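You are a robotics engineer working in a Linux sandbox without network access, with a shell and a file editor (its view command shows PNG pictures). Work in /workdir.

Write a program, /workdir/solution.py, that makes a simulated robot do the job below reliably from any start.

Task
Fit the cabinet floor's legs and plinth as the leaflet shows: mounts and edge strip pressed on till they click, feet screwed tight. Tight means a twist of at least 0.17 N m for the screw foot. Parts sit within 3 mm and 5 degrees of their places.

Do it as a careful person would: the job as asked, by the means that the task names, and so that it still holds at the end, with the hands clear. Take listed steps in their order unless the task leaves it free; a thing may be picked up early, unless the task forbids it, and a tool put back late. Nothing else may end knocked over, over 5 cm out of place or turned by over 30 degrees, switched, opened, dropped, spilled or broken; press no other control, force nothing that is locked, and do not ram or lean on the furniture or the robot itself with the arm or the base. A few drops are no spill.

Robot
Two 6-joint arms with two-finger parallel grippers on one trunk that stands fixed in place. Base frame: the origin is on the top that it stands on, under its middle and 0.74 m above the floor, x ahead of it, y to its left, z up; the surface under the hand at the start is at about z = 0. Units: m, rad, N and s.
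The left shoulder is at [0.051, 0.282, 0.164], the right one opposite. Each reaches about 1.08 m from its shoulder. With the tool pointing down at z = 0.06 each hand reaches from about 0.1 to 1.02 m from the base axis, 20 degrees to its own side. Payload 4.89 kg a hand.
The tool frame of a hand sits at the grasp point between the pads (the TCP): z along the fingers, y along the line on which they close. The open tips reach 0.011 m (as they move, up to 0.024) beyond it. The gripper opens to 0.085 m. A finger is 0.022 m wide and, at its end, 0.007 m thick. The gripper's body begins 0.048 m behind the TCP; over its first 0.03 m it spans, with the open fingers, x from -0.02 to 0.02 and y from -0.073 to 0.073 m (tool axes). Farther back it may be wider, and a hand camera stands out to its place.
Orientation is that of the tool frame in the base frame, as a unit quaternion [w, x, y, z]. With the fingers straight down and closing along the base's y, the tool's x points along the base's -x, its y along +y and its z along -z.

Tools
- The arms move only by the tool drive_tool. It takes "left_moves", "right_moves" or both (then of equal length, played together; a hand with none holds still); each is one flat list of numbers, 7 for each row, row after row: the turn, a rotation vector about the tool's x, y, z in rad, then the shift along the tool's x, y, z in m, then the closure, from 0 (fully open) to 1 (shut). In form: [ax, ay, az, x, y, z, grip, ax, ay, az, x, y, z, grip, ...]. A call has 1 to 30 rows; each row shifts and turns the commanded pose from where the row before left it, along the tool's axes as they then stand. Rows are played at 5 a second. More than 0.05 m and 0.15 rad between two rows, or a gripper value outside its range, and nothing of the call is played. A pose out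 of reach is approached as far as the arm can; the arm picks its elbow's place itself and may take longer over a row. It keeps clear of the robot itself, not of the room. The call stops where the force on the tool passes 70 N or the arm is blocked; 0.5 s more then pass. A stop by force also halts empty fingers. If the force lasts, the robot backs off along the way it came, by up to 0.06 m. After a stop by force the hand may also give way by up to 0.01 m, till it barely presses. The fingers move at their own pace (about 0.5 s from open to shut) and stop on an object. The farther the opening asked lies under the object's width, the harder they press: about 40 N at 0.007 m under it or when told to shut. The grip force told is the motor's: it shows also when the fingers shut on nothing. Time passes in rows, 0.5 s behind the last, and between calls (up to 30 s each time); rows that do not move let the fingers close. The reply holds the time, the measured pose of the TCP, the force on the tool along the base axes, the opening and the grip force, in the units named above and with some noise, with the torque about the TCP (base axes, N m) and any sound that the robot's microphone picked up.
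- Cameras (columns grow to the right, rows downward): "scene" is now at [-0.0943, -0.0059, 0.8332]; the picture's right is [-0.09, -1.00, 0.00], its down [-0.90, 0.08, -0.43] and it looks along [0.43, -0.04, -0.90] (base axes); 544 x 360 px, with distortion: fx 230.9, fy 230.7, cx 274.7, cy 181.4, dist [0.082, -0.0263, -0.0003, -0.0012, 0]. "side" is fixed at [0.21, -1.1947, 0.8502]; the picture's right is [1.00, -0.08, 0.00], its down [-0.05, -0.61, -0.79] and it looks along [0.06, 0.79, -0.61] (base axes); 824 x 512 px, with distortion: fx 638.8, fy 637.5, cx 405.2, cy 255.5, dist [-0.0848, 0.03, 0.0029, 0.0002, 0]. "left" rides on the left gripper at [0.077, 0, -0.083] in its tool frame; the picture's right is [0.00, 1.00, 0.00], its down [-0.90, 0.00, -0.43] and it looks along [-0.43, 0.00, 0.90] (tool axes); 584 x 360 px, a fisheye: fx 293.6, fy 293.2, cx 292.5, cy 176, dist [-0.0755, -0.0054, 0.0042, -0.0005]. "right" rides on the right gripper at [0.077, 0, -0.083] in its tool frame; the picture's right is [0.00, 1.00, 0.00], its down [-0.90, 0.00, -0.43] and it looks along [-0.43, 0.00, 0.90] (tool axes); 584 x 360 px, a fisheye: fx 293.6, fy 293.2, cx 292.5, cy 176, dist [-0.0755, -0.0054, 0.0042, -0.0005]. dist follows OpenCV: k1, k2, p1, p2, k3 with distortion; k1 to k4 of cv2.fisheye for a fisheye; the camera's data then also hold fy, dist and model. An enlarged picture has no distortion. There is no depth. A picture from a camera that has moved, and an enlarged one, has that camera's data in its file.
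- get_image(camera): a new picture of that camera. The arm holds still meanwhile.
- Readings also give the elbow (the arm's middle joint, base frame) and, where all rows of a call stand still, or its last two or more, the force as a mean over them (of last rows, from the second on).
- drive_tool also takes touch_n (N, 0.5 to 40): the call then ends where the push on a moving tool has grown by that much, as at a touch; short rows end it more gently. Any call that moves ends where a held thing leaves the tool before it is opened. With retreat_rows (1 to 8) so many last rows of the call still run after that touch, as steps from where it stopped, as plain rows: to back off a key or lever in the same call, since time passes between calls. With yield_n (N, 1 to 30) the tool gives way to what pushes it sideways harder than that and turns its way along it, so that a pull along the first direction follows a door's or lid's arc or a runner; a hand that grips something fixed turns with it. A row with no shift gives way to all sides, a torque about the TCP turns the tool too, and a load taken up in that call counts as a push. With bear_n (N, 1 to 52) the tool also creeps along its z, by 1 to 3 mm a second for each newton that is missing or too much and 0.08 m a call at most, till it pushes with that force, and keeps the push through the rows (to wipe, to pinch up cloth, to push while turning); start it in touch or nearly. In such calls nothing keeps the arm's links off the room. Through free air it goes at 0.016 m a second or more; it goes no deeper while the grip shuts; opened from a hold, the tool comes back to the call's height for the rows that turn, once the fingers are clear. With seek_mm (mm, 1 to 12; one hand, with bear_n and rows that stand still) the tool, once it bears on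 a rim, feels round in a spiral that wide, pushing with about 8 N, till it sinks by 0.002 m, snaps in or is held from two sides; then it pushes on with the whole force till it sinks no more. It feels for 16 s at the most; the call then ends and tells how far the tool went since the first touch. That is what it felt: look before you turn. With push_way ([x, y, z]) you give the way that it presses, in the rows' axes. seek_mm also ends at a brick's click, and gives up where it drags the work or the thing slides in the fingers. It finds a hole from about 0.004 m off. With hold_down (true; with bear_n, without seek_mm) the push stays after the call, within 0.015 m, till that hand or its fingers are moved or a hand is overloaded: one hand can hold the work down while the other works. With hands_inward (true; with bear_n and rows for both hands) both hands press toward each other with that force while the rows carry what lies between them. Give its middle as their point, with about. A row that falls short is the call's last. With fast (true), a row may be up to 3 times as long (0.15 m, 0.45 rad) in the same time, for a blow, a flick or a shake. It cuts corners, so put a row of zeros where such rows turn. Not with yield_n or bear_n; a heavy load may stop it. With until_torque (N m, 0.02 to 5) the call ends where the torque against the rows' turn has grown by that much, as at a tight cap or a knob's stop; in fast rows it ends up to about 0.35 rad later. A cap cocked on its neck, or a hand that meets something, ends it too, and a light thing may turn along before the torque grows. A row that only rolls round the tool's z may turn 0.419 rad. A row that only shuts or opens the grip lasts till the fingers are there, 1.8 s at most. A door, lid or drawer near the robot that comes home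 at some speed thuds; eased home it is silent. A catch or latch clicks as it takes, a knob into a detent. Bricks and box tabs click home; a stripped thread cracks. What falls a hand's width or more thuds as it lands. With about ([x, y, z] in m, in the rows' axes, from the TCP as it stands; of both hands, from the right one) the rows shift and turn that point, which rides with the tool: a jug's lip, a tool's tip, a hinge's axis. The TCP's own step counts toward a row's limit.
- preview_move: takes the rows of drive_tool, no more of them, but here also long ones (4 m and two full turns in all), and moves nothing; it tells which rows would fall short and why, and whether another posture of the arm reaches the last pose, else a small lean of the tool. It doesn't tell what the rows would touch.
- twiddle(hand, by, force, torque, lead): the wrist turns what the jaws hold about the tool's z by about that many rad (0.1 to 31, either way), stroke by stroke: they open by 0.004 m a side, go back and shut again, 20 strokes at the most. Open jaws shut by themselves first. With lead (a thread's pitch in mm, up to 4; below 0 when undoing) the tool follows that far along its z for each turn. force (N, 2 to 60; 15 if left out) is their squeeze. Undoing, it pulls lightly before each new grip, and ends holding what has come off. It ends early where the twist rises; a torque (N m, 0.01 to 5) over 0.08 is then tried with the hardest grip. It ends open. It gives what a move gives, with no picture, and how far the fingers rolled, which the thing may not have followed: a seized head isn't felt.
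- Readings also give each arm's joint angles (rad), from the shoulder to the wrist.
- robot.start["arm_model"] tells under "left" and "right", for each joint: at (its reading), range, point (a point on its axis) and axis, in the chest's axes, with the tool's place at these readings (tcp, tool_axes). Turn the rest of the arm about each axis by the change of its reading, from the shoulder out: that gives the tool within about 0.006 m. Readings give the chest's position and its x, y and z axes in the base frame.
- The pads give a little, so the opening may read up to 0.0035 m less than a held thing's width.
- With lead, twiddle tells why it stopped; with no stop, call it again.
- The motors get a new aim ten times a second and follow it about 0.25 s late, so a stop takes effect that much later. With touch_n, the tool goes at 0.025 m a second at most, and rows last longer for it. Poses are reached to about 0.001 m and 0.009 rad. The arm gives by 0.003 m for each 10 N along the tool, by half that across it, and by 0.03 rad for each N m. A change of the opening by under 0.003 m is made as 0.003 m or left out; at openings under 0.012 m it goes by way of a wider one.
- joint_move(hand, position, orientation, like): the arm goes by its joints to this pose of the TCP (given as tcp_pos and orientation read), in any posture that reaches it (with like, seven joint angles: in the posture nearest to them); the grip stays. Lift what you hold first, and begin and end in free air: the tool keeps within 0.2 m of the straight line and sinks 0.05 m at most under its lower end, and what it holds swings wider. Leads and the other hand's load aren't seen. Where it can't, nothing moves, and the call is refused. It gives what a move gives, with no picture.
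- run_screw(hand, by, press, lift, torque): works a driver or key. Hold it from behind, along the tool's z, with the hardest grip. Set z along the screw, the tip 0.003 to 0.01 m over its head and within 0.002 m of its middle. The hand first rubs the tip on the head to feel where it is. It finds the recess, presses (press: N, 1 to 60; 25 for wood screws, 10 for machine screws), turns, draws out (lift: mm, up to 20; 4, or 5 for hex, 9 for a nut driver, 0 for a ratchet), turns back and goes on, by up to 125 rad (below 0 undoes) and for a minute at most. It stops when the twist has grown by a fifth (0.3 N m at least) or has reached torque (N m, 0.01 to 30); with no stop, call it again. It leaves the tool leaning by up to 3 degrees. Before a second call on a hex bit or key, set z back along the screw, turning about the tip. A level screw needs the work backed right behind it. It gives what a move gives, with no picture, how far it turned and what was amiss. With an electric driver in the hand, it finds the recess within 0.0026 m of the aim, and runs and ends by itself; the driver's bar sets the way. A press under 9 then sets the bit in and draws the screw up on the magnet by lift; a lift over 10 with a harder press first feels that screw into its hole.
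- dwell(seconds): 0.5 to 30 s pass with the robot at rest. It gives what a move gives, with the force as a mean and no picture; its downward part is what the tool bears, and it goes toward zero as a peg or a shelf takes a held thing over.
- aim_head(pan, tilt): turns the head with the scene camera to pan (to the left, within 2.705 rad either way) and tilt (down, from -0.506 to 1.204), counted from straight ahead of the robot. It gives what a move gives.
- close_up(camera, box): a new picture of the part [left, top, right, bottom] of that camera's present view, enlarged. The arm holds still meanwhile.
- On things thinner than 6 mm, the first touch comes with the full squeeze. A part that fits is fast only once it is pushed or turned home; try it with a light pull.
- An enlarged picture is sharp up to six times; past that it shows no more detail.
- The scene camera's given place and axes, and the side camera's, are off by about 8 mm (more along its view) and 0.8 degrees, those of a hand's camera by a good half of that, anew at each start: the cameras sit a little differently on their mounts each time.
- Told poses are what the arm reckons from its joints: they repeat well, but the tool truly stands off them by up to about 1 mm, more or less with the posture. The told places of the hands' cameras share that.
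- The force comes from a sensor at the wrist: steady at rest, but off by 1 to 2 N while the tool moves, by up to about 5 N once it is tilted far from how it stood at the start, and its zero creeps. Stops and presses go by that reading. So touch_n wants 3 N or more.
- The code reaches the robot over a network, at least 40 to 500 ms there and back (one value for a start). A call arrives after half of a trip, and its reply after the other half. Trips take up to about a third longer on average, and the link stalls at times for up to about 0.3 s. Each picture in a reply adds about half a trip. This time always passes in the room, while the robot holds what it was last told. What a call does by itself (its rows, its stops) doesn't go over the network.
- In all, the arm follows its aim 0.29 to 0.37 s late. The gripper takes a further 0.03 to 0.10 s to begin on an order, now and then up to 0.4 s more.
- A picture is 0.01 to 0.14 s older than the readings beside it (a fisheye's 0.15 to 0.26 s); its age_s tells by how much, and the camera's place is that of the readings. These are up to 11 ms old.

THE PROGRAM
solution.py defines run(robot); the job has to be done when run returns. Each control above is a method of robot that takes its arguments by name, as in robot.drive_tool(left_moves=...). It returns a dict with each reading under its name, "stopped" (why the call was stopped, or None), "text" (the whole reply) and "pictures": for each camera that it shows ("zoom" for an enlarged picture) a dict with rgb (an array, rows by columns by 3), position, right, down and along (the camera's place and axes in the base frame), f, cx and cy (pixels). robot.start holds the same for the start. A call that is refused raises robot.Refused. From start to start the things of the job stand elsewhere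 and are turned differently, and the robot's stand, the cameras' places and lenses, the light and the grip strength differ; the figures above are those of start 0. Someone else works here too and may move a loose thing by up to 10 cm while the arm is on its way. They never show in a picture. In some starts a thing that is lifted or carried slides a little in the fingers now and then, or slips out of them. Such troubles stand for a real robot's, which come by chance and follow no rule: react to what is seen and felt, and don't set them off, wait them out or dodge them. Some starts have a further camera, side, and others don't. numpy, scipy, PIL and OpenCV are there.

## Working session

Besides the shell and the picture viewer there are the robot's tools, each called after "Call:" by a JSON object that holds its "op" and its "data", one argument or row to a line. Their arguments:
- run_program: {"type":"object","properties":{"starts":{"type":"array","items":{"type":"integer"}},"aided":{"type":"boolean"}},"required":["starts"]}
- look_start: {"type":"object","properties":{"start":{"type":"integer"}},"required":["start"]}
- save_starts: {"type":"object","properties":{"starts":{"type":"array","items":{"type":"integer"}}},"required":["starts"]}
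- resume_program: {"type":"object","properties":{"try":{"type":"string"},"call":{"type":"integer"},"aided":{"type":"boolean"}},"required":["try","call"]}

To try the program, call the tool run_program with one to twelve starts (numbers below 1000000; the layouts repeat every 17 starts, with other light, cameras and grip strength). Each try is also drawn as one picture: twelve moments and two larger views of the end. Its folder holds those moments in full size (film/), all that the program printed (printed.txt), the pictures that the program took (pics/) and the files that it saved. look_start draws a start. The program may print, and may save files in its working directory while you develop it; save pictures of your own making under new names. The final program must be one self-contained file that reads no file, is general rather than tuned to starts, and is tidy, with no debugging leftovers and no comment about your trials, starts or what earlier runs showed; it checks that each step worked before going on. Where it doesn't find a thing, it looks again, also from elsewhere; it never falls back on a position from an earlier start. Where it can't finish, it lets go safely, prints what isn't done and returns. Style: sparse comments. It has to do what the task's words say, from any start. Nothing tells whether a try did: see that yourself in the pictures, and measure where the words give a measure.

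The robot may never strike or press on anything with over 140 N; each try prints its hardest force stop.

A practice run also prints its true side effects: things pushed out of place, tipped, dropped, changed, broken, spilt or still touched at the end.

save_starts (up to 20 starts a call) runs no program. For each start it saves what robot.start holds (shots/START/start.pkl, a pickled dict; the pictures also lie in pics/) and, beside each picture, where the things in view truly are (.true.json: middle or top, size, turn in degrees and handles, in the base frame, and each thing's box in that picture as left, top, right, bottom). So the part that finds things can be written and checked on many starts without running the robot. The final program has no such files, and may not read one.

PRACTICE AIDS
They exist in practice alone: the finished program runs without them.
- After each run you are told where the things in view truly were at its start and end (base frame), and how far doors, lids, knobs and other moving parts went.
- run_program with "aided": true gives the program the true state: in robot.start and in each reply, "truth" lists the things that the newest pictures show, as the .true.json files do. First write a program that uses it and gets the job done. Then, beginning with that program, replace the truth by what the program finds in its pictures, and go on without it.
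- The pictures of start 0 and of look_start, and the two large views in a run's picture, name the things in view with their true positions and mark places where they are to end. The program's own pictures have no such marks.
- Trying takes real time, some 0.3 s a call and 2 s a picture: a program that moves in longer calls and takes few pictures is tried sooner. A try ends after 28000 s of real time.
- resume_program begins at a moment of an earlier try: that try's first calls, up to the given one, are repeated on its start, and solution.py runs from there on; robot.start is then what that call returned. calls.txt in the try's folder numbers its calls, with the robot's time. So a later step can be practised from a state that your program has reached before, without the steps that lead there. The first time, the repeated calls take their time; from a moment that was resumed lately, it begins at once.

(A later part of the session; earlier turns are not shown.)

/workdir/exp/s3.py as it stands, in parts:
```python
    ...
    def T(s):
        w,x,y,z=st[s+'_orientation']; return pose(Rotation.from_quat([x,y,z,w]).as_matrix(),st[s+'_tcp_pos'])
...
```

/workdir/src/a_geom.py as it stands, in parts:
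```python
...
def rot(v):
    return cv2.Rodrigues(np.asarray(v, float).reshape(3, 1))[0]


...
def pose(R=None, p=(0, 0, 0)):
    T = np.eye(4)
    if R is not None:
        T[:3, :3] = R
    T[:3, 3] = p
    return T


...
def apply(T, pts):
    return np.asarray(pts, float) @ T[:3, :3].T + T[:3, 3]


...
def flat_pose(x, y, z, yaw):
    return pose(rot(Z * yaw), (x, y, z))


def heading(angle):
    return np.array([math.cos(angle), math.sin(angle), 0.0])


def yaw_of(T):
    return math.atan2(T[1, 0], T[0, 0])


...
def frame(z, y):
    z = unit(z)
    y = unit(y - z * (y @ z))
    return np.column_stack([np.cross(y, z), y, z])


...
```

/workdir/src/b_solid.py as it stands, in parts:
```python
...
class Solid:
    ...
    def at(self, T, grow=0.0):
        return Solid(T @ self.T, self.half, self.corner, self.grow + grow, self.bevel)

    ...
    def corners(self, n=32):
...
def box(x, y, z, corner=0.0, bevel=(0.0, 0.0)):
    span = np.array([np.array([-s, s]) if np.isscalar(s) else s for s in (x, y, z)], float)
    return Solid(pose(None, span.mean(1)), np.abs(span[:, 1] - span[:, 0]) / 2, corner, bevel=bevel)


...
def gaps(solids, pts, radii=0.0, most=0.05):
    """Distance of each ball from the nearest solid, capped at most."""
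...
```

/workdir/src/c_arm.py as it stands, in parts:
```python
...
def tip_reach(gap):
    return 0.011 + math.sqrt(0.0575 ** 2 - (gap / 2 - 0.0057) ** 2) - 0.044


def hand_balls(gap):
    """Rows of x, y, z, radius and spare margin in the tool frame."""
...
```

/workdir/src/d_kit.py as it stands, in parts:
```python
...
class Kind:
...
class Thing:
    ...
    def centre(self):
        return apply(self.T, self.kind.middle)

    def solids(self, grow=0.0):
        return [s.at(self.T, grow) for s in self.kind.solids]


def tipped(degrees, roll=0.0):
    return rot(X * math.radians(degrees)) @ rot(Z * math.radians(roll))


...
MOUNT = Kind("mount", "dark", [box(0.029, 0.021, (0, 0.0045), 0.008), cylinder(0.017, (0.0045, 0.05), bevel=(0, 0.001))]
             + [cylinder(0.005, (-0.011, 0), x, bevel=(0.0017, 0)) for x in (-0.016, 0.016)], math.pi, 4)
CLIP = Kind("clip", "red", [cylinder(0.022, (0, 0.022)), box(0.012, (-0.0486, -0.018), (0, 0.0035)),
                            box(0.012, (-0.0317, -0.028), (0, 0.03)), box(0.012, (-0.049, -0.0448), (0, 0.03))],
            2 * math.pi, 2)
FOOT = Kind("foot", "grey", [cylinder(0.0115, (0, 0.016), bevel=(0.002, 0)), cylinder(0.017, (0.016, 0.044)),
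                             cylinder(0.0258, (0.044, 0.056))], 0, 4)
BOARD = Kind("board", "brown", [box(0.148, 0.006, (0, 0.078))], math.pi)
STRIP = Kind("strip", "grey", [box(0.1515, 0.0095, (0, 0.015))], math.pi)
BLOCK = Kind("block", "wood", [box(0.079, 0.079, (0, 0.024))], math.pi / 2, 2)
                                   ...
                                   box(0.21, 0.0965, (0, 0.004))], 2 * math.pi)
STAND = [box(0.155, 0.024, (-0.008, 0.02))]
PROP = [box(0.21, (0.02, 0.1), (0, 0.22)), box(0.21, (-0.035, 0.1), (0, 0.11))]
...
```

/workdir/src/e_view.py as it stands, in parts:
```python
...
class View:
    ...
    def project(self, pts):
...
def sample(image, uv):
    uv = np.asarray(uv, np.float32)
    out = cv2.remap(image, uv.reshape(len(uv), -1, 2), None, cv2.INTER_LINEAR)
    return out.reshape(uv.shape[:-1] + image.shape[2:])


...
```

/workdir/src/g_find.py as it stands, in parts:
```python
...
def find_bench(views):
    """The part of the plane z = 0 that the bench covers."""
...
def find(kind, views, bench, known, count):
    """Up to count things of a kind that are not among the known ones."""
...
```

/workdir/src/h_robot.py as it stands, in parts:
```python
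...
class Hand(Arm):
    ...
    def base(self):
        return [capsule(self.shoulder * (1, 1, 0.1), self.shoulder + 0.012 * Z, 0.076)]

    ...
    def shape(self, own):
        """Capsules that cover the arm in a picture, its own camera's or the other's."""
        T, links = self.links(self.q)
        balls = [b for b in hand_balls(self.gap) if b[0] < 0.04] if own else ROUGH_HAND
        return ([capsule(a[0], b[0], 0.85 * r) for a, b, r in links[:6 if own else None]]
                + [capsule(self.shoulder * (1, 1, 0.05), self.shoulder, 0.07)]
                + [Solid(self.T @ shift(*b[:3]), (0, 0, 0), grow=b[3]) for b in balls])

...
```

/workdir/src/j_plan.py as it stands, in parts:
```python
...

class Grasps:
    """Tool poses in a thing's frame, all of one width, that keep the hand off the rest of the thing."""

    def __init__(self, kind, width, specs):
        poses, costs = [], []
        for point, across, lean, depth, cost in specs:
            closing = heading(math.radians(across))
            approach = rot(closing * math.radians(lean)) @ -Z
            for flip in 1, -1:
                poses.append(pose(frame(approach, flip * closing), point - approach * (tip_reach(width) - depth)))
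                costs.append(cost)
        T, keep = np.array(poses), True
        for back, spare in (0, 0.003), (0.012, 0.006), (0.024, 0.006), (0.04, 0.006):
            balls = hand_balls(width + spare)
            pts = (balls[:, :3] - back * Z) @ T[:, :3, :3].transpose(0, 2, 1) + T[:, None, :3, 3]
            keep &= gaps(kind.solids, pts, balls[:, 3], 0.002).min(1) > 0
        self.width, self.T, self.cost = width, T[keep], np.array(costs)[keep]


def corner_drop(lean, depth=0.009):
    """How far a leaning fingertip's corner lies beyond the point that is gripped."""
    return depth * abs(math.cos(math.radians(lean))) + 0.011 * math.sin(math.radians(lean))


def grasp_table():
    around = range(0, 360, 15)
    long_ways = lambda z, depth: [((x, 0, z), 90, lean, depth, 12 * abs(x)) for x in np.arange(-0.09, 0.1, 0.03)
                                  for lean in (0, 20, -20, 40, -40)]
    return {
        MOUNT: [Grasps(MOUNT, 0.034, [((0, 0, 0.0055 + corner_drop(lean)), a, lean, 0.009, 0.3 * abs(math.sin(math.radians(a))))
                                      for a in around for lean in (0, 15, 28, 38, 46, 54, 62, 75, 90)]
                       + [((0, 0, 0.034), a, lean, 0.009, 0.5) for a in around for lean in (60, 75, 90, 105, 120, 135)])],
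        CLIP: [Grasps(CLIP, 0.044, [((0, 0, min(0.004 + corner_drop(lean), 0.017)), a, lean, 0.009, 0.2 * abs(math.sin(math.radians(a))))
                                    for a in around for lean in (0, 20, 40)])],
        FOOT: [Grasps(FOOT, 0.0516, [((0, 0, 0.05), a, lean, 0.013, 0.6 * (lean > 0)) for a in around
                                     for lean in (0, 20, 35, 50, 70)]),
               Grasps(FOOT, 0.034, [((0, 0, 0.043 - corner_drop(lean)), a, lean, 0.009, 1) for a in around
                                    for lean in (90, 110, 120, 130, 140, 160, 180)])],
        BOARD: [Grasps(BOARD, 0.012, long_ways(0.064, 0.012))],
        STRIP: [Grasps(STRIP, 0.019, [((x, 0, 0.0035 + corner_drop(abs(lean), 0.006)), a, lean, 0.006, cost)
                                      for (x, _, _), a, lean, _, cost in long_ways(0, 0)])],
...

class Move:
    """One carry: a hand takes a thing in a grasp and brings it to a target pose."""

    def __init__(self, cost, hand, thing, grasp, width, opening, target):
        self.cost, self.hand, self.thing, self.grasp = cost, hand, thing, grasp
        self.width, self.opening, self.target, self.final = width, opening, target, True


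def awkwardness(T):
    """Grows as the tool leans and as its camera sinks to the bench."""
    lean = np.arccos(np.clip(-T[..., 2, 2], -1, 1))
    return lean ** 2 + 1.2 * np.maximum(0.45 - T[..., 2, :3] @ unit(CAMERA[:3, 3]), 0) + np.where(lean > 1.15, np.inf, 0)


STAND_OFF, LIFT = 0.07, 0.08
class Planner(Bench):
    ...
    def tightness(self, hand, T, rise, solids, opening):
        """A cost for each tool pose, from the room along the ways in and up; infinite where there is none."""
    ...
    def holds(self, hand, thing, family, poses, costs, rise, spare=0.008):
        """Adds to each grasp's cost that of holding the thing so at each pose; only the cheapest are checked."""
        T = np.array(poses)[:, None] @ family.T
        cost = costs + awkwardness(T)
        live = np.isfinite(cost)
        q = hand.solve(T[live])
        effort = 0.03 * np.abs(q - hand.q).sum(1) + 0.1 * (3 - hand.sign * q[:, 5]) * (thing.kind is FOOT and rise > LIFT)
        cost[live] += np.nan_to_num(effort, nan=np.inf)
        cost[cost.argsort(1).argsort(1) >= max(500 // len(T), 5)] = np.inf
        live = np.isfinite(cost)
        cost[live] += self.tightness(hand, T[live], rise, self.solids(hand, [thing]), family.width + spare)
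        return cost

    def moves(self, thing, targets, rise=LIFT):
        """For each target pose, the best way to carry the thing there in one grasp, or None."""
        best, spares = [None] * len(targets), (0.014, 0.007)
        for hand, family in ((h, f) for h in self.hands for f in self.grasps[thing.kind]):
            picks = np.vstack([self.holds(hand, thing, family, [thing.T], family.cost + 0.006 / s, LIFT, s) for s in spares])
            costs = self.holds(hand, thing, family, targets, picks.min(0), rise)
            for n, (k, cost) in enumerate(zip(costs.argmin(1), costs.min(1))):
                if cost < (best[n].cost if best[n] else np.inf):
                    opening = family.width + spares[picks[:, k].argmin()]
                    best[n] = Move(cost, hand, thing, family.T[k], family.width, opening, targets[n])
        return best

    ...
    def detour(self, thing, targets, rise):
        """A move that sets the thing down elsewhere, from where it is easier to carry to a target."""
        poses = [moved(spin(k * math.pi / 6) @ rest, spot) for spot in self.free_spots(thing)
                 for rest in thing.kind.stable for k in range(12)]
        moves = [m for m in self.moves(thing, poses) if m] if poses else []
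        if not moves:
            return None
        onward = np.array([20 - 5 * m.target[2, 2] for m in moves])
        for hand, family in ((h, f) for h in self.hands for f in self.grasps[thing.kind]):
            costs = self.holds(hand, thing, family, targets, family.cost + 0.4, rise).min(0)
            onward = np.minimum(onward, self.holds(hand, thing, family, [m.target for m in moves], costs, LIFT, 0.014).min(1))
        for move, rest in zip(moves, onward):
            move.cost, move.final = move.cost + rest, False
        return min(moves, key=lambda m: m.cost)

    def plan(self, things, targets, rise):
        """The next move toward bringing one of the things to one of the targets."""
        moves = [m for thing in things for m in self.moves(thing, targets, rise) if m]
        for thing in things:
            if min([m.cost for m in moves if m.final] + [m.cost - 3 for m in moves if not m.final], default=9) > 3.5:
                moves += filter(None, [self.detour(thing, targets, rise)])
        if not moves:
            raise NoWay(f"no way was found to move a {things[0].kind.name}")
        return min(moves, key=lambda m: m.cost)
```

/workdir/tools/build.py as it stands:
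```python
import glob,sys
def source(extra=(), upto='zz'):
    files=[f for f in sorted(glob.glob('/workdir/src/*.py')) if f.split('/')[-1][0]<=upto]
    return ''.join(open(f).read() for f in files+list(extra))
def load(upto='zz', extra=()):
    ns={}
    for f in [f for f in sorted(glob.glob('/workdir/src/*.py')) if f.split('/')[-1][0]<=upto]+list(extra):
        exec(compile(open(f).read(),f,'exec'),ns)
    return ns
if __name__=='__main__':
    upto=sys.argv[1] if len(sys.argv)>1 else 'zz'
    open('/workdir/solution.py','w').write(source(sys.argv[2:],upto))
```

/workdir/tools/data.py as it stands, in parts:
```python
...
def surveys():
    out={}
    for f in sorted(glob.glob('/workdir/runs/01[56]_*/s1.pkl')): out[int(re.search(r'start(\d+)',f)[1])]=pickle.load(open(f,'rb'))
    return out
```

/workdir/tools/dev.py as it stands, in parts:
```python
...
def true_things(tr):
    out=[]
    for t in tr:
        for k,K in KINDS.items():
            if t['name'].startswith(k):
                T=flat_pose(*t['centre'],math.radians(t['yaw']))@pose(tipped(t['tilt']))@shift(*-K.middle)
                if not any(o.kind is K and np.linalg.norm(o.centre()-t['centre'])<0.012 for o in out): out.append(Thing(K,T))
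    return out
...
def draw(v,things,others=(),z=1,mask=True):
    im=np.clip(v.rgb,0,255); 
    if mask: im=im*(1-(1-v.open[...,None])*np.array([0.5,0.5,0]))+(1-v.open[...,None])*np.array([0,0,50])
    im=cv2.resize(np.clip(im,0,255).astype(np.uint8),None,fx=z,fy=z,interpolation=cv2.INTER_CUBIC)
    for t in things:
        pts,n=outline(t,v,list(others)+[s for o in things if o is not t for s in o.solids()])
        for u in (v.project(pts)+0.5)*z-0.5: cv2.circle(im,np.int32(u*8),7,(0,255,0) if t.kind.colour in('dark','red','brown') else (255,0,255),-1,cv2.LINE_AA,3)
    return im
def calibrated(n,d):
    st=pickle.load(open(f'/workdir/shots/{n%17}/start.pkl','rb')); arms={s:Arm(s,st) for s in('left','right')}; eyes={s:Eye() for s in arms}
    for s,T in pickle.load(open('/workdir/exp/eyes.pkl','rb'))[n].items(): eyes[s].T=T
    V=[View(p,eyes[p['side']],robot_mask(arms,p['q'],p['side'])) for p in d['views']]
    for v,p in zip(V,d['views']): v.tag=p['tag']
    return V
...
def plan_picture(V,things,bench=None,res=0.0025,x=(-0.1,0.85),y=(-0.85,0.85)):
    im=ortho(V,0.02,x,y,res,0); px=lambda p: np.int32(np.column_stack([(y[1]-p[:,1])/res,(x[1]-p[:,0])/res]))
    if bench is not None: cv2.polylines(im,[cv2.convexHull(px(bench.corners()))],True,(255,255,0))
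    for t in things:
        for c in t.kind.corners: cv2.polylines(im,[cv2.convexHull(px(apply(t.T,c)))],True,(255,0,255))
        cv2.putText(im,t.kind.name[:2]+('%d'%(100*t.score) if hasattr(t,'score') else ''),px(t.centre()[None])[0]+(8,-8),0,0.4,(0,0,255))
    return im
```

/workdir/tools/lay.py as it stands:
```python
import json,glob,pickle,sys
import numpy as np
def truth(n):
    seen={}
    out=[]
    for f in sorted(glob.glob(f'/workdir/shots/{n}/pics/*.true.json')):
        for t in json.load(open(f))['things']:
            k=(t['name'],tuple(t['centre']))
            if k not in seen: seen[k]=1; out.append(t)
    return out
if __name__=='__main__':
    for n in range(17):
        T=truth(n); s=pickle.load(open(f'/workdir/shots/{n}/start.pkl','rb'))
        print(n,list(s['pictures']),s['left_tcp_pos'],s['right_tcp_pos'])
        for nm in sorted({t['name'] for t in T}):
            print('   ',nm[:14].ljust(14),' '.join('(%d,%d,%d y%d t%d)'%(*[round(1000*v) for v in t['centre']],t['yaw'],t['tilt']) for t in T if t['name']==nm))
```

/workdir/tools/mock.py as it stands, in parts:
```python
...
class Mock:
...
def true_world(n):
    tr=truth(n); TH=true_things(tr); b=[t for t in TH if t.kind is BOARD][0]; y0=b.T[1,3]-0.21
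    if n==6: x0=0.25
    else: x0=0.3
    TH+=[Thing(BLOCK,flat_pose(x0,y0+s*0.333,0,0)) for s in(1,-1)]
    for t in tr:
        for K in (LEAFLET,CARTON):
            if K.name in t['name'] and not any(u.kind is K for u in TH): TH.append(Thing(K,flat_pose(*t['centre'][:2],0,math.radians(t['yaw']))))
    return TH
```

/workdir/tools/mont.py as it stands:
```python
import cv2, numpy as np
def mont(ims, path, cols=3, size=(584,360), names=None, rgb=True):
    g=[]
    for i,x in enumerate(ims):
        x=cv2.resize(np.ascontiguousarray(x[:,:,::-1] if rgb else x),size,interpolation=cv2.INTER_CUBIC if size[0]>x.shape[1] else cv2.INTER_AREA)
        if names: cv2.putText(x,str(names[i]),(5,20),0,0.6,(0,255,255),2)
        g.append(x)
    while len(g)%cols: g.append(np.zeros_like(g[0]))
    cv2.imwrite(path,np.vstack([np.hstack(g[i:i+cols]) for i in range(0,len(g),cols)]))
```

```bash
cd /workdir && cat > exp/p2.py <<'EOF'
import sys; sys.path[:0]=['tools']
from mock import *
cases={0:[(172,-380),(226,416)],1:[(195,-359)],3:[(204,-392)],6:[(110,82)],7:[(218,-387)],9:[(285,437)],11:[(170,-338),(225,-150)],15:[(146,313),(194,-211),(304,627)],16:[(186,388)]}
for n,L in cases.items():
    P=Planner(Mock(n)); P.things=true_world(n); P.panel=P.of(PANEL)[0]; P.top=box((-0.15,0.8),(-0.7,0.58),1)
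    P.fixtures=[s.at(t.T) for kind, solids in ((BOARD, STAND), (LEAFLET, PROP)) for t in P.of(kind) for s in solids]
    for p in L:
        t=min(P.things,key=lambda t:np.linalg.norm(t.centre()[:2]*1000-p))
        print('L',n,t.kind.name,p,'axis',t.T[:3,2].round(2))
        fam=P.grasps[t.kind][0]; picks=t.T@fam.T
        ok=np.isfinite(awkwardness(picks)); picks=picks[ok]
        for h in P.hands:
            fin=lambda solids:int(np.isfinite(P.tightness(h,picks,LIFT,solids,fam.width+0.007)).sum())
            names={'none':[],'floor':ROOM[2:],'post':POST,'base':h.other.base(),'fix':P.fixtures}
            o={k:fin(v+ROOM[2:3]*(k!='none')) for k,v in names.items()}
            for u in P.things:
                if u is not t and np.linalg.norm(u.centre()-t.centre())<0.3:
                    c=fin(u.solids()+ROOM[2:3])
                    if c<o['floor']: o[u.kind.name+str((u.centre()[:2]*1000).astype(int).tolist())]=c
            print('   ',h.side,len(picks),o,'ALL',fin(P.solids(h,[t])))
EOF
OMP_NUM_THREADS=1 python exp/p2.py
```

```text
L 0 mount (172, -380) axis [-0.99  0.05 -0.09]
    left 156 {'none': 106, 'floor': 33, 'post': 0, 'base': 0, 'fix': 33} ALL 0
    right 156 {'none': 9, 'floor': 0, 'post': 0, 'base': 0, 'fix': 0} ALL 0
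L 0 mount (226, 416) axis [-0.27  0.96 -0.09]
    left 156 {'none': 26, 'floor': 0, 'post': 0, 'base': 0, 'fix': 0} ALL 0
    right 156 {'none': 31, 'floor': 14, 'post': 0, 'base': 8, 'fix': 14} ALL 0
L 1 mount (195, -359) axis [-0.95 -0.29 -0.09]
    left 156 {'none': 85, 'floor': 33, 'post': 0, 'base': 4, 'fix': 33} ALL 0
    right 156 {'none': 8, 'floor': 0, 'post': 0, 'base': 0, 'fix': 0} ALL 0
L 3 mount (204, -392) axis [ 0.95  0.29 -0.09]
    left 156 {'none': 94, 'floor': 27, 'post': 13, 'base': 19, 'fix': 27, 'strip[340, -359]': 0, 'block[300, -483]': 2} ALL 0
    right 156 {'none': 72, 'floor': 13, 'post': 13, 'base': 13, 'fix': 13, 'strip[340, -359]': 0, 'block[300, -483]': 0} ALL 0
L 6 mount (110, 82) axis [-0.26  0.96 -0.09]
    left 156 {'none': 61, 'floor': 15, 'post': 14, 'base': 15, 'fix': 0, 'board[290, 110]': 0} ALL 0
    right 156 {'none': 132, 'floor': 35, 'post': 20, 'base': 32, 'fix': 0, 'board[290, 110]': 0, 'foot[105, 188]': 28} ALL 0
L 7 mount (218, -387) axis [-0.74 -0.56 -0.37]
    left 112 {'none': 37, 'floor': 18, 'post': 0, 'base': 0, 'fix': 18, 'strip[340, -360]': 0, 'block[300, -483]': 3} ALL 0
    right 112 {'none': 0, 'floor': 0, 'post': 0, 'base': 0, 'fix': 0} ALL 0
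L 9 mount (285, 437) axis [ 0.98 -0.16 -0.09]
    left 156 {'none': 120, 'floor': 25, 'post': 25, 'base': 25, 'fix': 25, 'block[300, 333]': 0} ALL 0
    right 156 {'none': 72, 'floor': 14, 'post': 6, 'base': 14, 'fix': 14, 'block[300, 333]': 0} ALL 0
L 11 mount (170, -338) axis [-0.29 -0.95 -0.09]
    left 156 {'none': 54, 'floor': 24, 'post': 0, 'base': 7, 'fix': 24} ALL 0
    right 156 {'none': 0, 'floor': 0, 'post': 0, 'base': 0, 'fix': 0} ALL 0
L 11 strip (225, -150) axis [0. 0. 1.]
    left 70 {'none': 70, 'floor': 70, 'post': 54, 'base': 70, 'fix': 70} ALL 54
    right 70 {'none': 50, 'floor': 50, 'post': 50, 'base': 50, 'fix': 50} ALL 50
L 15 mount (146, 313) axis [-0.6   0.8  -0.09]
    left 156 {'none': 2, 'floor': 0, 'post': 0, 'base': 0, 'fix': 0} ALL 0
    right 156 {'none': 68, 'floor': 28, 'post': 0, 'base': 3, 'fix': 28, 'board[340, 360]': 16} ALL 0
L 15 mount (194, -211) axis [ 0.19 -0.98 -0.09]
    left 156 {'none': 107, 'floor': 25, 'post': 19, 'base': 25, 'fix': 25, 'block[300, -183]': 0} ALL 0
    right 156 {'none': 48, 'floor': 10, 'post': 10, 'base': 10, 'fix': 10, 'block[300, -183]': 0} ALL 0
L 15 clip (304, 627) axis [0. 0. 1.]
    left 64 {'none': 38, 'floor': 38, 'post': 38, 'base': 38, 'fix': 38, 'board[340, 360]': 0} ALL 0
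    right 64 {'none': 0, 'floor': 0, 'post': 0, 'base': 0, 'fix': 0} ALL 0
L 16 mount (186, 388) axis [ 0.84  0.53 -0.09]
    left 156 {'none': 51, 'floor': 0, 'post': 0, 'base': 0, 'fix': 0} ALL 0
    right 156 {'none': 53, 'floor': 16, 'post': 0, 'base': 10, 'fix': 16, 'block[300, 383]': 6} ALL 0
```

```bash
cd /workdir && cat tools/data.py && python - <<'EOF'
import sys; sys.path[:0]=['tools']
from mock import *
S=surveys(); print({n:n%17 for n in S})
st=pickle.load(open('shots/0/start.pkl','rb'))
for s in ('left','right'): print(s,np.round(st['arm_model'][s]['range'],2).tolist())
EOF
cat exp/t3.py
```

```text
import glob,pickle,re,sys,time; sys.path[:0]=['/workdir/tools']
import numpy as np
np.set_printoptions(precision=4,suppress=True,linewidth=170)
def surveys():
    out={}
    for f in sorted(glob.glob('/workdir/runs/01[56]_*/s1.pkl')): out[int(re.search(r'start(\d+)',f)[1])]=pickle.load(open(f,'rb'))
    return out
{0: 0, 6: 6, 9: 9, 18: 1, 19: 2, 20: 3, 21: 4, 22: 5, 24: 7, 25: 8, 27: 10, 28: 11, 29: 12, 30: 13, 31: 14}
left [[-2.97, 2.97], [-1.66, 1.95], [0.0, 0.0], [0.03, 2.86], [-1.15, 4.76], [-2.97, 2.97], [-3.05, 3.05]]
right [[-2.97, 2.97], [-1.66, 1.95], [0.0, 0.0], [0.03, 2.86], [-1.15, 4.76], [-2.97, 2.97], [-3.05, 3.05]]
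import sys; sys.path[:0]=['tools']
from dev import *
D=surveys()
for n in (map(int,sys.argv[1:]) if sys.argv[1:] else D):
    d=D[n]; V=calibrated(n,d); V=[v for v in V if v.tag=='survey']; TH=true_things(d['truth']); known=[]; bench=find_bench(V); t=time.time(); o=[]
    for kind in (PANEL,BOARD,LEAFLET,BLOCK,MOUNT,STRIP,CLIP,FOOT,CARTON):
        F=find(kind,V,bench,known,kind.count); known+=F[:kind.count]; o.append('|'+kind.name[:3])
        for k,th in enumerate(F):
            tr=[u for u in TH if u.kind is kind]; o.append(('~' if k>=kind.count else '')+'%d'%(100*th.score))
            if tr:
                u=min(tr,key=lambda u:np.linalg.norm(u.centre()-th.centre())); e=np.linalg.norm(u.centre()-th.centre())*1000; a=np.degrees(angle_between(u.T[:3,2],th.T[:3,2]))
                if kind.period: a=max(a,abs(np.degrees(wrap(angle_between(u.T[:3,0],th.T[:3,0]),math.pi if kind is not CLIP else 7))))
                o[-1]+='' if e<3.5 and a<6 else (':%d/%d'%(e,a) if e<30 else ':X')
            else:
                for u in [u for u in d['truth'] if kind.name in u['name']][:1]: o[-1]+=':(%d,%d,%d)'%(*(th.centre()-u['centre'])[:2]*1000,np.degrees(wrap(yaw_of(th.T)-np.radians(u['yaw']),kind.period)))
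    print(n,'%.0fs'%(time.time()-t),' '.join(o),flush=True)
    mont([draw(V[i],known,mask=False) for i in range(6)],'v/a.png',2)
```

```bash
cd /workdir && cat > exp/t8.py <<'EOF'
import sys; sys.path[:0]=['tools']
from dev import *
D=surveys(); ims=[]; out={}
for n,d in D.items():
    V=calibrated(n,d); V=[v for v in V if v.tag=='survey']; TH=true_things(d['truth']); bench=find_bench(V)
    F=find(BLOCK,V,bench,TH,2)[:2]; out[n%17]=[t.T for t in F]
    b=[t for t in TH if t.kind is BOARD][0]
    print(n%17,'board',(b.T[:2,3]*1000).round(),[((t.T[:2,3]*1000).round().tolist(),round(math.degrees(yaw_of(t.T))),round(t.score,2)) for t in F],'bench',(bench.corners()[:4,:2]*1000).round().tolist())
    if n%17 in (3,6,7,9): 
        for t in TH: t.score=0
        ims.append(plan_picture(V,TH+F,None,0.0018,(-0.05,0.65),(-0.7,0.7)))
pickle.dump(out,open('exp/blocks.pkl','wb'))
mont(ims,'v/a.png',2)
EOF
OMP_NUM_THREADS=1 python exp/t8.py
```

```text
0 board [340. 160.] [([301.0, 283.0], 0, np.float64(0.86)), ([301.0, -382.0], 0, np.float64(0.78))] bench [[-54.0, 601.0], [-82.0, -674.0], [748.0, -693.0], [776.0, 583.0]]
6 board [290. 110.] [([251.0, 231.0], 0, np.float64(0.82)), ([251.0, -432.0], 0, np.float64(0.78))] bench [[-75.0, 535.0], [-75.0, -735.0], [725.0, -735.0], [725.0, 535.0]]
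9 board [340. 210.] [([301.0, 331.0], 0, np.float64(0.82)), ([301.0, -333.0], 0, np.float64(0.82))] bench [[-55.0, 633.0], [-68.0, -634.0], [763.0, -642.0], [776.0, 624.0]]
1 board [340.  60.] [([301.0, 182.0], 0, np.float64(0.8)), ([301.0, -483.0], 0, np.float64(0.76))] bench [[753.0, 683.0], [-78.0, 675.0], [-63.0, -782.0], [767.0, -774.0]]
2 board [344. 359.] [([300.0, -182.0], 0, np.float64(0.82)), ([298.0, 482.0], 0, np.float64(0.77))] bench [[-315.0, 785.0], [-315.0, -485.0], [765.0, -485.0], [765.0, 785.0]]
3 board [340.  60.] [([301.0, 180.0], 0, np.float64(0.82)), ([300.0, -484.0], 0, np.float64(0.74))] bench [[-75.0, 475.0], [-75.0, -785.0], [765.0, -785.0], [765.0, 475.0]]
4 board [340.  60.] [([300.0, 181.0], 0, np.float64(0.85)), ([300.0, -484.0], 0, np.float64(0.77))] bench [[-56.0, 492.0], [-68.0, -784.0], [753.0, -792.0], [765.0, 485.0]]
5 board [340. 260.] [([301.0, 383.0], 0, np.float64(0.83)), ([302.0, -282.0], 0, np.float64(0.75))] bench [[-75.0, 685.0], [-75.0, -585.0], [775.0, -585.0], [775.0, 685.0]]
7 board [340.  60.] [([300.0, 182.0], 0, np.float64(0.81)), ([301.0, -480.0], 0, np.float64(0.75))] bench [[-28.0, 511.0], [-75.0, -774.0], [709.0, -802.0], [756.0, 482.0]]
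8 board [340. 160.] [([300.0, 283.0], 0, np.float64(0.86)), ([300.0, -382.0], 0, np.float64(0.8))] bench [[-54.0, 593.0], [-67.0, -674.0], [763.0, -683.0], [776.0, 585.0]]
10 board [340.  60.] [([302.0, 183.0], 0, np.float64(0.84)), ([301.0, -481.0], 0, np.float64(0.78))] bench [[-56.0, 483.0], [-67.0, -773.0], [754.0, -780.0], [765.0, 475.0]]
11 board [340. 260.] [([301.0, -283.0], 0, np.float64(0.81)), ([301.0, 381.0], 0, np.float64(0.79))] bench [[-65.0, 675.0], [-65.0, -585.0], [775.0, -585.0], [775.0, 675.0]]
12 board [340. 360.] [([300.0, 481.0], 0, np.float64(0.79)), ([300.0, -183.0], 0, np.float64(0.78))] bench [[-315.0, 785.0], [-315.0, -485.0], [765.0, -485.0], [765.0, 785.0]]
13 board [340. 160.] [([299.0, 281.0], 0, np.float64(0.82)), ([300.0, -382.0], 0, np.float64(0.81))] bench [[-75.0, 585.0], [-75.0, -685.0], [765.0, -685.0], [765.0, 585.0]]
14 board [340. 110.] [([301.0, 232.0], 0, np.float64(0.73)), ([302.0, -432.0], 0, np.float64(0.71))] bench [[775.0, 535.0], [-65.0, 535.0], [-65.0, -725.0], [775.0, -725.0]]
```

View /workdir/v/a.png

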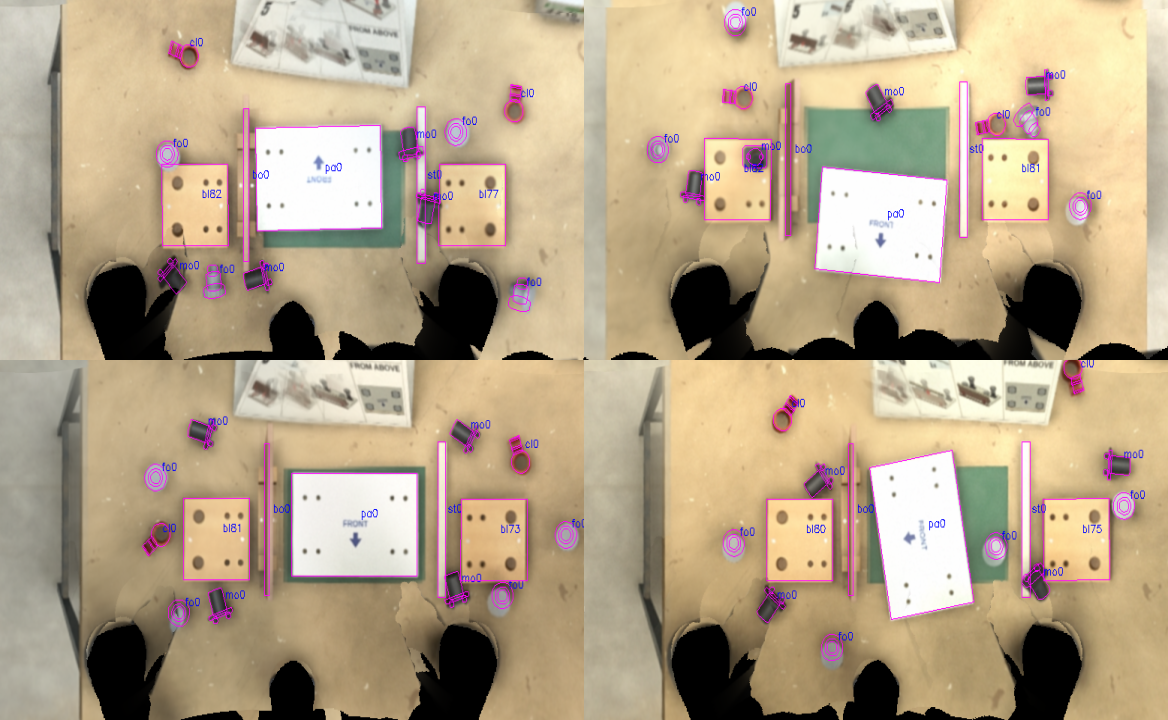

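```bash
cd /workdir && cat > exp/t9.py <<'EOF'
import sys; sys.path[:0]=['tools']
from dev import *
D=surveys(); ims=[]
for n in (0,9):
    d=D[n]; V=calibrated(n,d); TH=true_things(d['truth']); b=[t for t in TH if t.kind is BOARD][0]
    c=b.centre(); L=sorted(V,key=lambda v:-abs(v.T[1,3]-c[1])/np.linalg.norm(v.T[:3,3]-c)**2*(sample(v.open,v.project(apply(b.T,[[-0.15,0,0],[0.15,0,0]]))).min()))[:2]
    for v in L:
        K=Kind('s','dark',STAND,0); im=draw(v,[Thing(K,b.T)],z=4,mask=False); u=(v.project(apply(b.T,K.corners[0]))*4); lo=np.maximum(u.min(0)-60,0).astype(int); hi=(u.max(0)+60).astype(int)
        im=im[lo[1]:hi[1],lo[0]:hi[0]]; s=min(700/im.shape[1],500/im.shape[0]); im=cv2.resize(im,None,fx=s,fy=s); o=np.zeros((500,700,3),np.uint8); o[:im.shape[0],:im.shape[1]]=im; ims.append(o)
from PIL import Image
Image.fromarray(np.vstack([np.hstack(ims[:2]),np.hstack(ims[2:])])).save('v/a.png')
EOF
OMP_NUM_THREADS=1 python exp/t9.py
```

```text
(no output)
```

View /workdir/v/a.png

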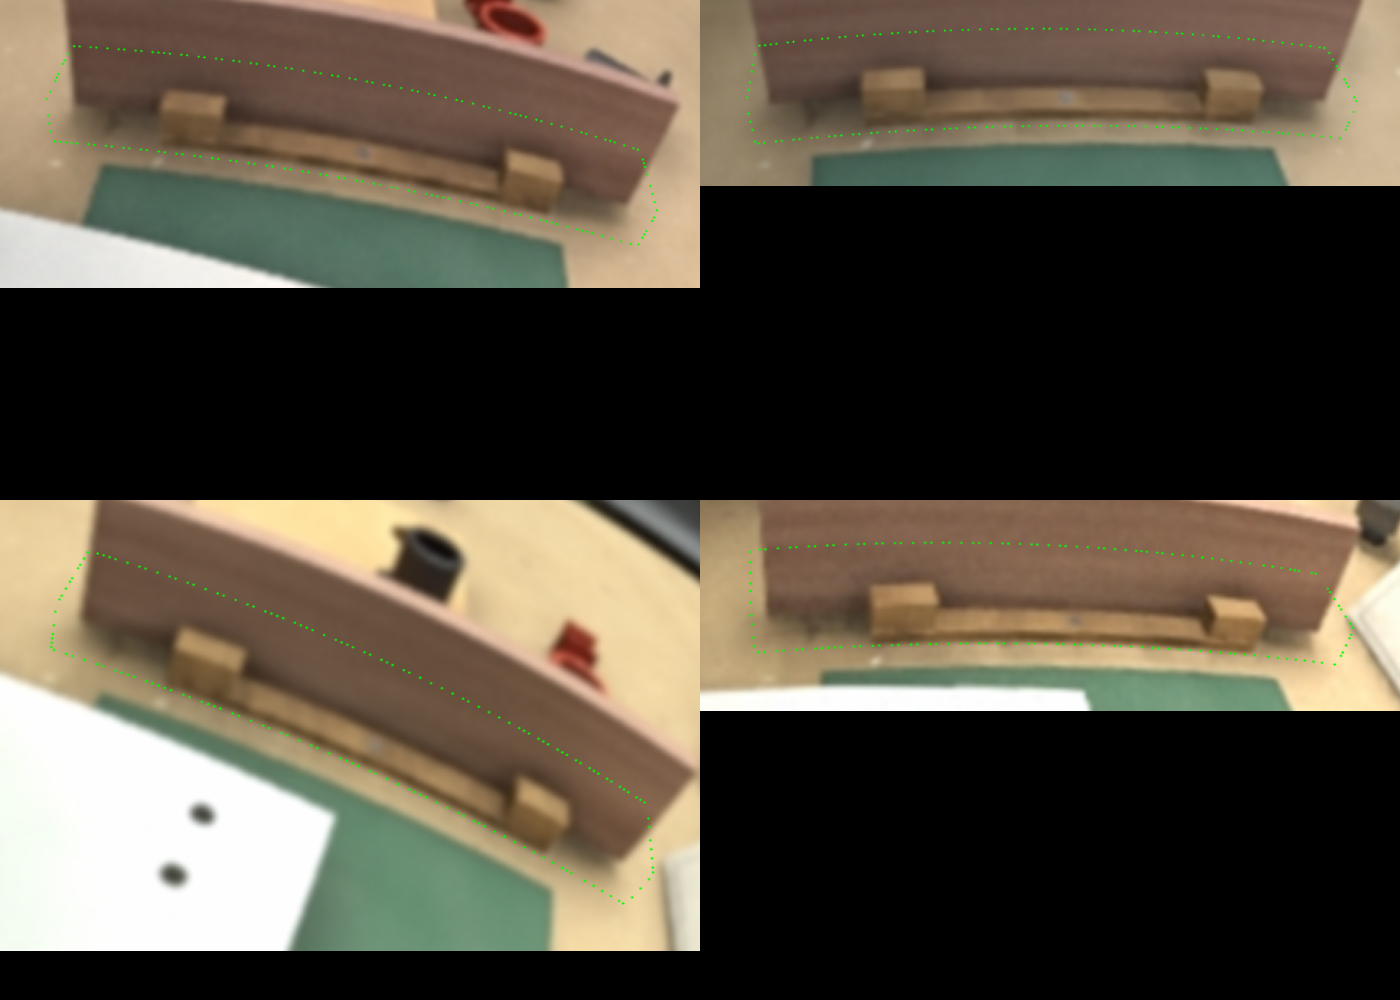

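```bash
cd /workdir && python - <<'EOF'
s=open('src/d_kit.py').read()
s=s.replace("STAND = [box(0.155, 0.024, (-0.008, 0.02))]","STAND = [box(0.108, 0.021, (-0.008, 0.02))]")
open('src/d_kit.py','w').write(s)
s=open('src/j_plan.py').read()
a=s.index('class Grasps:'); b=s.index('class Move:')
s=s[:a]+'''class Grasps:
    """Tool poses in a thing's frame, all of one width, that keep the hand off the rest of the thing."""

    def __init__(self, kind, width, specs, axes=np.eye(3), seats=True):
        poses, costs = [], []
        for point, across, lean, depth, cost in specs:
            closing = heading(math.radians(across))
            closing, approach = axes @ closing, axes @ rot(closing * math.radians(lean)) @ -Z
            for flip in 1, -1:
                poses.append(pose(frame(approach, flip * closing), point - approach * (tip_reach(width) - depth)))
                costs.append(cost)
        T, keep = np.array(poses), True
        for back, spare in (0, 0.003), (0.012, 0.006), (0.024, 0.006), (0.04, 0.006):
            balls = hand_balls(width + spare)
            pts = (balls[:, :3] - back * Z) @ T[:, :3, :3].transpose(0, 2, 1) + T[:, None, :3, 3]
            keep &= gaps(kind.solids, pts, balls[:, 3], 0.002).min(1) > 0
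        self.width, self.T, self.cost, self.seats = width, T[keep], np.array(costs)[keep], seats


def corner_drop(lean, depth=0.009):
    """How far a leaning fingertip's corner lies beyond the point that is gripped."""
    return depth * abs(math.cos(math.radians(lean))) + 0.011 * abs(math.sin(math.radians(lean)))


def grasp_table():
    """Grasps by kind; those that cannot seat a part only serve to get it out of a tight place."""
    around, skew = range(0, 360, 10), lambda a: abs(math.sin(math.radians(a)))
    along = [(x, lean) for x in np.arange(-0.12, 0.13, 0.03) for lean in (0, 20, -20, 35, -35, 50, -50)]
    return {
        MOUNT: [Grasps(MOUNT, 0.034, [((0, 0, 0.0055 + corner_drop(lean)), a, lean, 0.009, 0.3 * skew(a))
                                      for a in around for lean in (0, 15, 28, 38, 46, 54, 62)]),
                Grasps(MOUNT, 0.034, [((0, 0, z), a, lean, depth, cost + 0.5 * skew(a)) for a in around
                                      for lean in range(65, 150, 10) for z, depth, cost in
                                      ((0.022, 0.009, 0), (0.034, 0.009, 0.1), (0.043, 0.009, 0.3), (0.034, 0.005, 0.5))],
                       seats=False),
                Grasps(MOUNT, 0.058, [((0, y, z), a, lean, 0.005, 1) for a in (0, 180) for lean in range(35, 160, 10)
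                                      for y in (-0.008, 0, 0.008) for z in (-0.002, 0.006)], seats=False),
                Grasps(MOUNT, 0.061, [((x, 0, 0.0195), 90, lean, 0.007, 1.5) for x in (-0.0145, 0.0145)
                                      for lean in range(0, 360, 10)], tipped(90), False)],
        CLIP: [Grasps(CLIP, 0.044, [((0, 0, min(0.004 + corner_drop(lean), 0.016)), a, lean, 0.009, 0.2 * skew(a))
                                    for a in around for lean in (0, 15, 30, 40, 50)]),
               Grasps(CLIP, 0.044, [((0, 0, 0.011), a, lean, 0.005, 0.5) for a in around
                                    for lean in range(60, 181, 15)], seats=False),
               Grasps(CLIP, 0.024, [((0, -0.038, 0.018), a, lean, 0.007, 1) for a in (0, 180)
                                    for lean in range(0, 181, 15)], seats=False)],
        FOOT: [Grasps(FOOT, 0.0516, [((0, 0, 0.05), a, lean, 0.013, 0.6 * (lean > 0)) for a in around
                                     for lean in (0, 20, 35, 50)]),
               Grasps(FOOT, 0.034, [((0, 0, 0.043 - corner_drop(lean)), a, lean, 0.009, 0.5) for a in around
                                    for lean in (60, 75, 90, 105, 120, 130, 140, 160, 180)], seats=False)],
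        BOARD: [Grasps(BOARD, 0.012, [((x, 0, 0.064), 90, lean, 0.012, 12 * abs(x)) for x, lean in along])],
        STRIP: [Grasps(STRIP, 0.019, [((x, 0, 0.0035 + corner_drop(lean, 0.006)), 90, lean, 0.006, 12 * abs(x))
                                      for x, lean in along]),
                Grasps(STRIP, 0.019, [((x, 0, 0.0075), 90, lean, 0.003, 1 + 12 * abs(x)) for x in (-0.06, 0, 0.06)
                                      for lean in range(120, 250, 20)], seats=False)],
    }


'''+s[b:]
s=s.replace('''    def moves(self, thing, targets, rise=LIFT):
        """For each target pose, the best way to carry the thing there in one grasp, or None."""
        best, spares = [None] * len(targets), (0.014, 0.007)
        for hand, family in ((h, f) for h in self.hands for f in self.grasps[thing.kind]):''','''    def families(self, thing, seating):
        return [(hand, family) for hand in self.hands for family in self.grasps[thing.kind] if family.seats or not seating]

    def moves(self, thing, targets, rise, seating):
        """For each target pose, the best way to carry the thing there in one grasp, or None."""
        best, spares = [None] * len(targets), (0.014, 0.007)
        for hand, family in self.families(thing, seating):''')
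s=s.replace("self.moves(thing, poses) if m]","self.moves(thing, poses, LIFT, False) if m]").replace("self.moves(thing, targets, rise) if m]","self.moves(thing, targets, rise, True) if m]")
s=s.replace('''        for hand, family in ((h, f) for h in self.hands for f in self.grasps[thing.kind]):
            costs = self.holds(hand, thing, family, targets''','''        for hand, family in self.families(thing, True):
            costs = self.holds(hand, thing, family, targets''')
s=s.replace("max(500 // len(T), 5)","max(900 // len(T), 5)")
open('src/j_plan.py','w').write(s)
s=open('tools/mock.py').read()
s=s.replace("    TH+=[Thing(BLOCK,flat_pose(x0,y0+s*0.333,0,0)) for s in(1,-1)]","    TH+=[Thing(BLOCK,flat_pose(x0+0.0005,y0+s*0.3325,0,0)) for s in(1,-1)]")
open('tools/mock.py','w').write(s)
EOF
export OMP_NUM_THREADS=1; (python exp/p1.py 0 1 2 3 4 5 6 7 8 > /tmp/a.txt 2>&1 &  python exp/p1.py 9 10 11 12 13 14 15 16 > /tmp/b.txt 2>&1; wait); cat /tmp/a.txt /tmp/b.txt
```

```text
0 7s |m l3.2(33,62) r3.4(36,54) D95l6.1(30,30) l3.3(41,54) D32l4.9(20,65) l1.4(17,15) |c r1.6 l1.6 |f l1.1 l1.2 r1.2 r2.1(20,20) |b l1.1 |s l1.6
1 12s |m l3.4(41,54) D32l3.3(20,43) l1.4(17,15) D32r3.6(41,22) l1.4(17,15) D95l22.8(20,20) D32l3.2(20,43) l1.4(17,15) |c r1.6 l1.6 |f l1.1 r1.1 r1.2 D72r24.4(50,59) l2.8(22,50) |b l1.0 |s l1.6
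2 9s |m r3.0(33,61) D32l3.6(10,53) l1.5(17,14) r3.3(41,53) D32r4.1(49,14) r1.4(17,16) |c r1.7 l2.5(30,29) |f l1.2 r1.2 r1.2 r2.1(20,21) |b r1.1 |s r1.7
3 10s |m l3.3(57,38) D32l4.4(40,23) l1.4(17,15) D32l3.3(41,22) l1.4(17,15) D32r3.5(30,33) l1.4(17,15) |c r1.6 l1.6 |f l1.1 r1.1 r1.2 r2.1(20,20) |b l1.1 |s l1.6
4 13s |m l3.2(33,62) D32l3.5(19,44) l1.4(17,15) D32l3.8(22,44) l1.4(17,15) D95r23.4(30,30) D32l3.7(0,63) l1.4(17,15) |c r1.6 r1.6 |f l1.1 r1.1 r1.2 r2.0(20,20) |b l1.1 |s r1.6
5 11s |m l3.3(57,38) D32r4.9(20,65) r1.4(17,15) D32r3.2(20,43) l1.4(17,15) D32l3.4(30,33) l1.4(17,15) |c l1.6 l1.7 |f r1.2 r1.2 r1.2 l2.6(35,35) |b l1.1 |s r2.2(20,20)
6 10s |m D32r3.4(20,43) r1.5(17,15) D32l4.5(30,55) l1.5(17,15) D32r4.4(30,33)n r1.4(17,15) D32l3.8(13,54) l1.4(17,15) |c l1.7 r1.6 |f r1.1 r1.2 l3.0(38,35) D72r23.2(27,27) r2.8(52,20) |b l1.1 |s l1.6
7 12s |m D32r4.0(14,54) l1.4(17,15) D32r3.8(22,44) l1.4(17,15) l4.3(34,62) D95r22.9(13,30) D32l3.7(0,63) l1.4(17,15) |c l1.6 r1.9(15,15) |f l1.1 r1.1 l1.2 l1.2 |b l1.1 |s l1.6
8 11s |m l2.7(52,28) D32r3.2(20,43) r1.5(17,15) D32l3.2(20,43) l1.4(17,15) D32l3.3(15,43) l1.4(17,15) |c r1.6 l1.6 |f l1.1 r1.2 l1.1 r2.6(35,35) |b l1.1 |s r1.6
9 9s |m l1.4 r4.0(34,60) D32l5.6(10,53) l1.4(17,13) D32l3.4(14,53) l1.4(17,13) |c l1.6 FAIL([[406, -275, 15]]) |f l1.1 r2.0(20,18) r3.0(37,33) D180l26.6 D72l22.8(50,58) l2.8(22,49) |b l1.1 |s r1.6
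10 10s |m l3.4(49,46) D32r4.1(10,64) r1.5(17,15) D32l4.8(14,54)n l1.4(17,15) D32l4.2(22,44) l1.4(17,15) |c l1.6 r3.2n |f l1.1 r1.1 l1.1 r2.0(20,20) |b l1.1 |s l2.3
11 8s |m l1.5(11,15) D32r3.3(41,22) r1.4(17,15) l3.2(33,62) D95l5.7(22,22) l3.3(57,38) |c l1.6 r1.7 |f r1.1 l1.2 r1.2 l2.6(35,35) |b r1.1 |s FAIL([[225, -150, 8]])
12 11s |m l1.5(15,15) D32r3.4(10,53) r1.4(17,15) D32l3.3(20,43) l1.4(17,15) D32r3.2(20,43) r1.4(17,15) |c l1.6 r1.7 |f l1.1 r1.2 r1.2 l3.4(50,50) |b l1.1 |s r1.6
13 9s |m l3.2(33,62) l3.5(33,62) D32r3.8(14,54) r1.5(17,15) D32r3.5(20,43) r1.4(17,15) |c r1.6 r1.6 |f l1.2 r2.0(20,20) l3.8(39,35) D72l21.8(48,48) l2.9(22,50) |b l1.1 |s r1.6
14 8s |m l1.4 l1.9(7,38) D32r4.8(10,64)n r1.5(17,15) D32r3.3(20,43) r1.4(17,15) |c l1.6 r1.7(15,15) |f r1.1 l1.2 r2.6(52,20) D180r26.9(20,20) D72r22.8(50,58) l3.0(24,50) |b l1.0 |s l1.8
15 10s |m l1.5(15,15) D32r3.9(22,44) r1.4(17,15) D95r5.4(10,10) l3.3(33,62) D32r5.3(0,63) r1.4(17,15) |c r1.6 FAIL([[304, 627, 15]]) |f r1.1 r1.1 l1.2 l2.7(35,35) |b l1.1 |s r1.6
16 8s |m r1.7(19,15) r3.4(41,54) D32r3.2(20,43) r1.4(17,15) FAIL([[186, 388, 20]]) |c r1.6 l1.6 |f l1.2 l1.2 l2.0(20,20) l2.1(20,20) |b l1.1 |s r2.1
```

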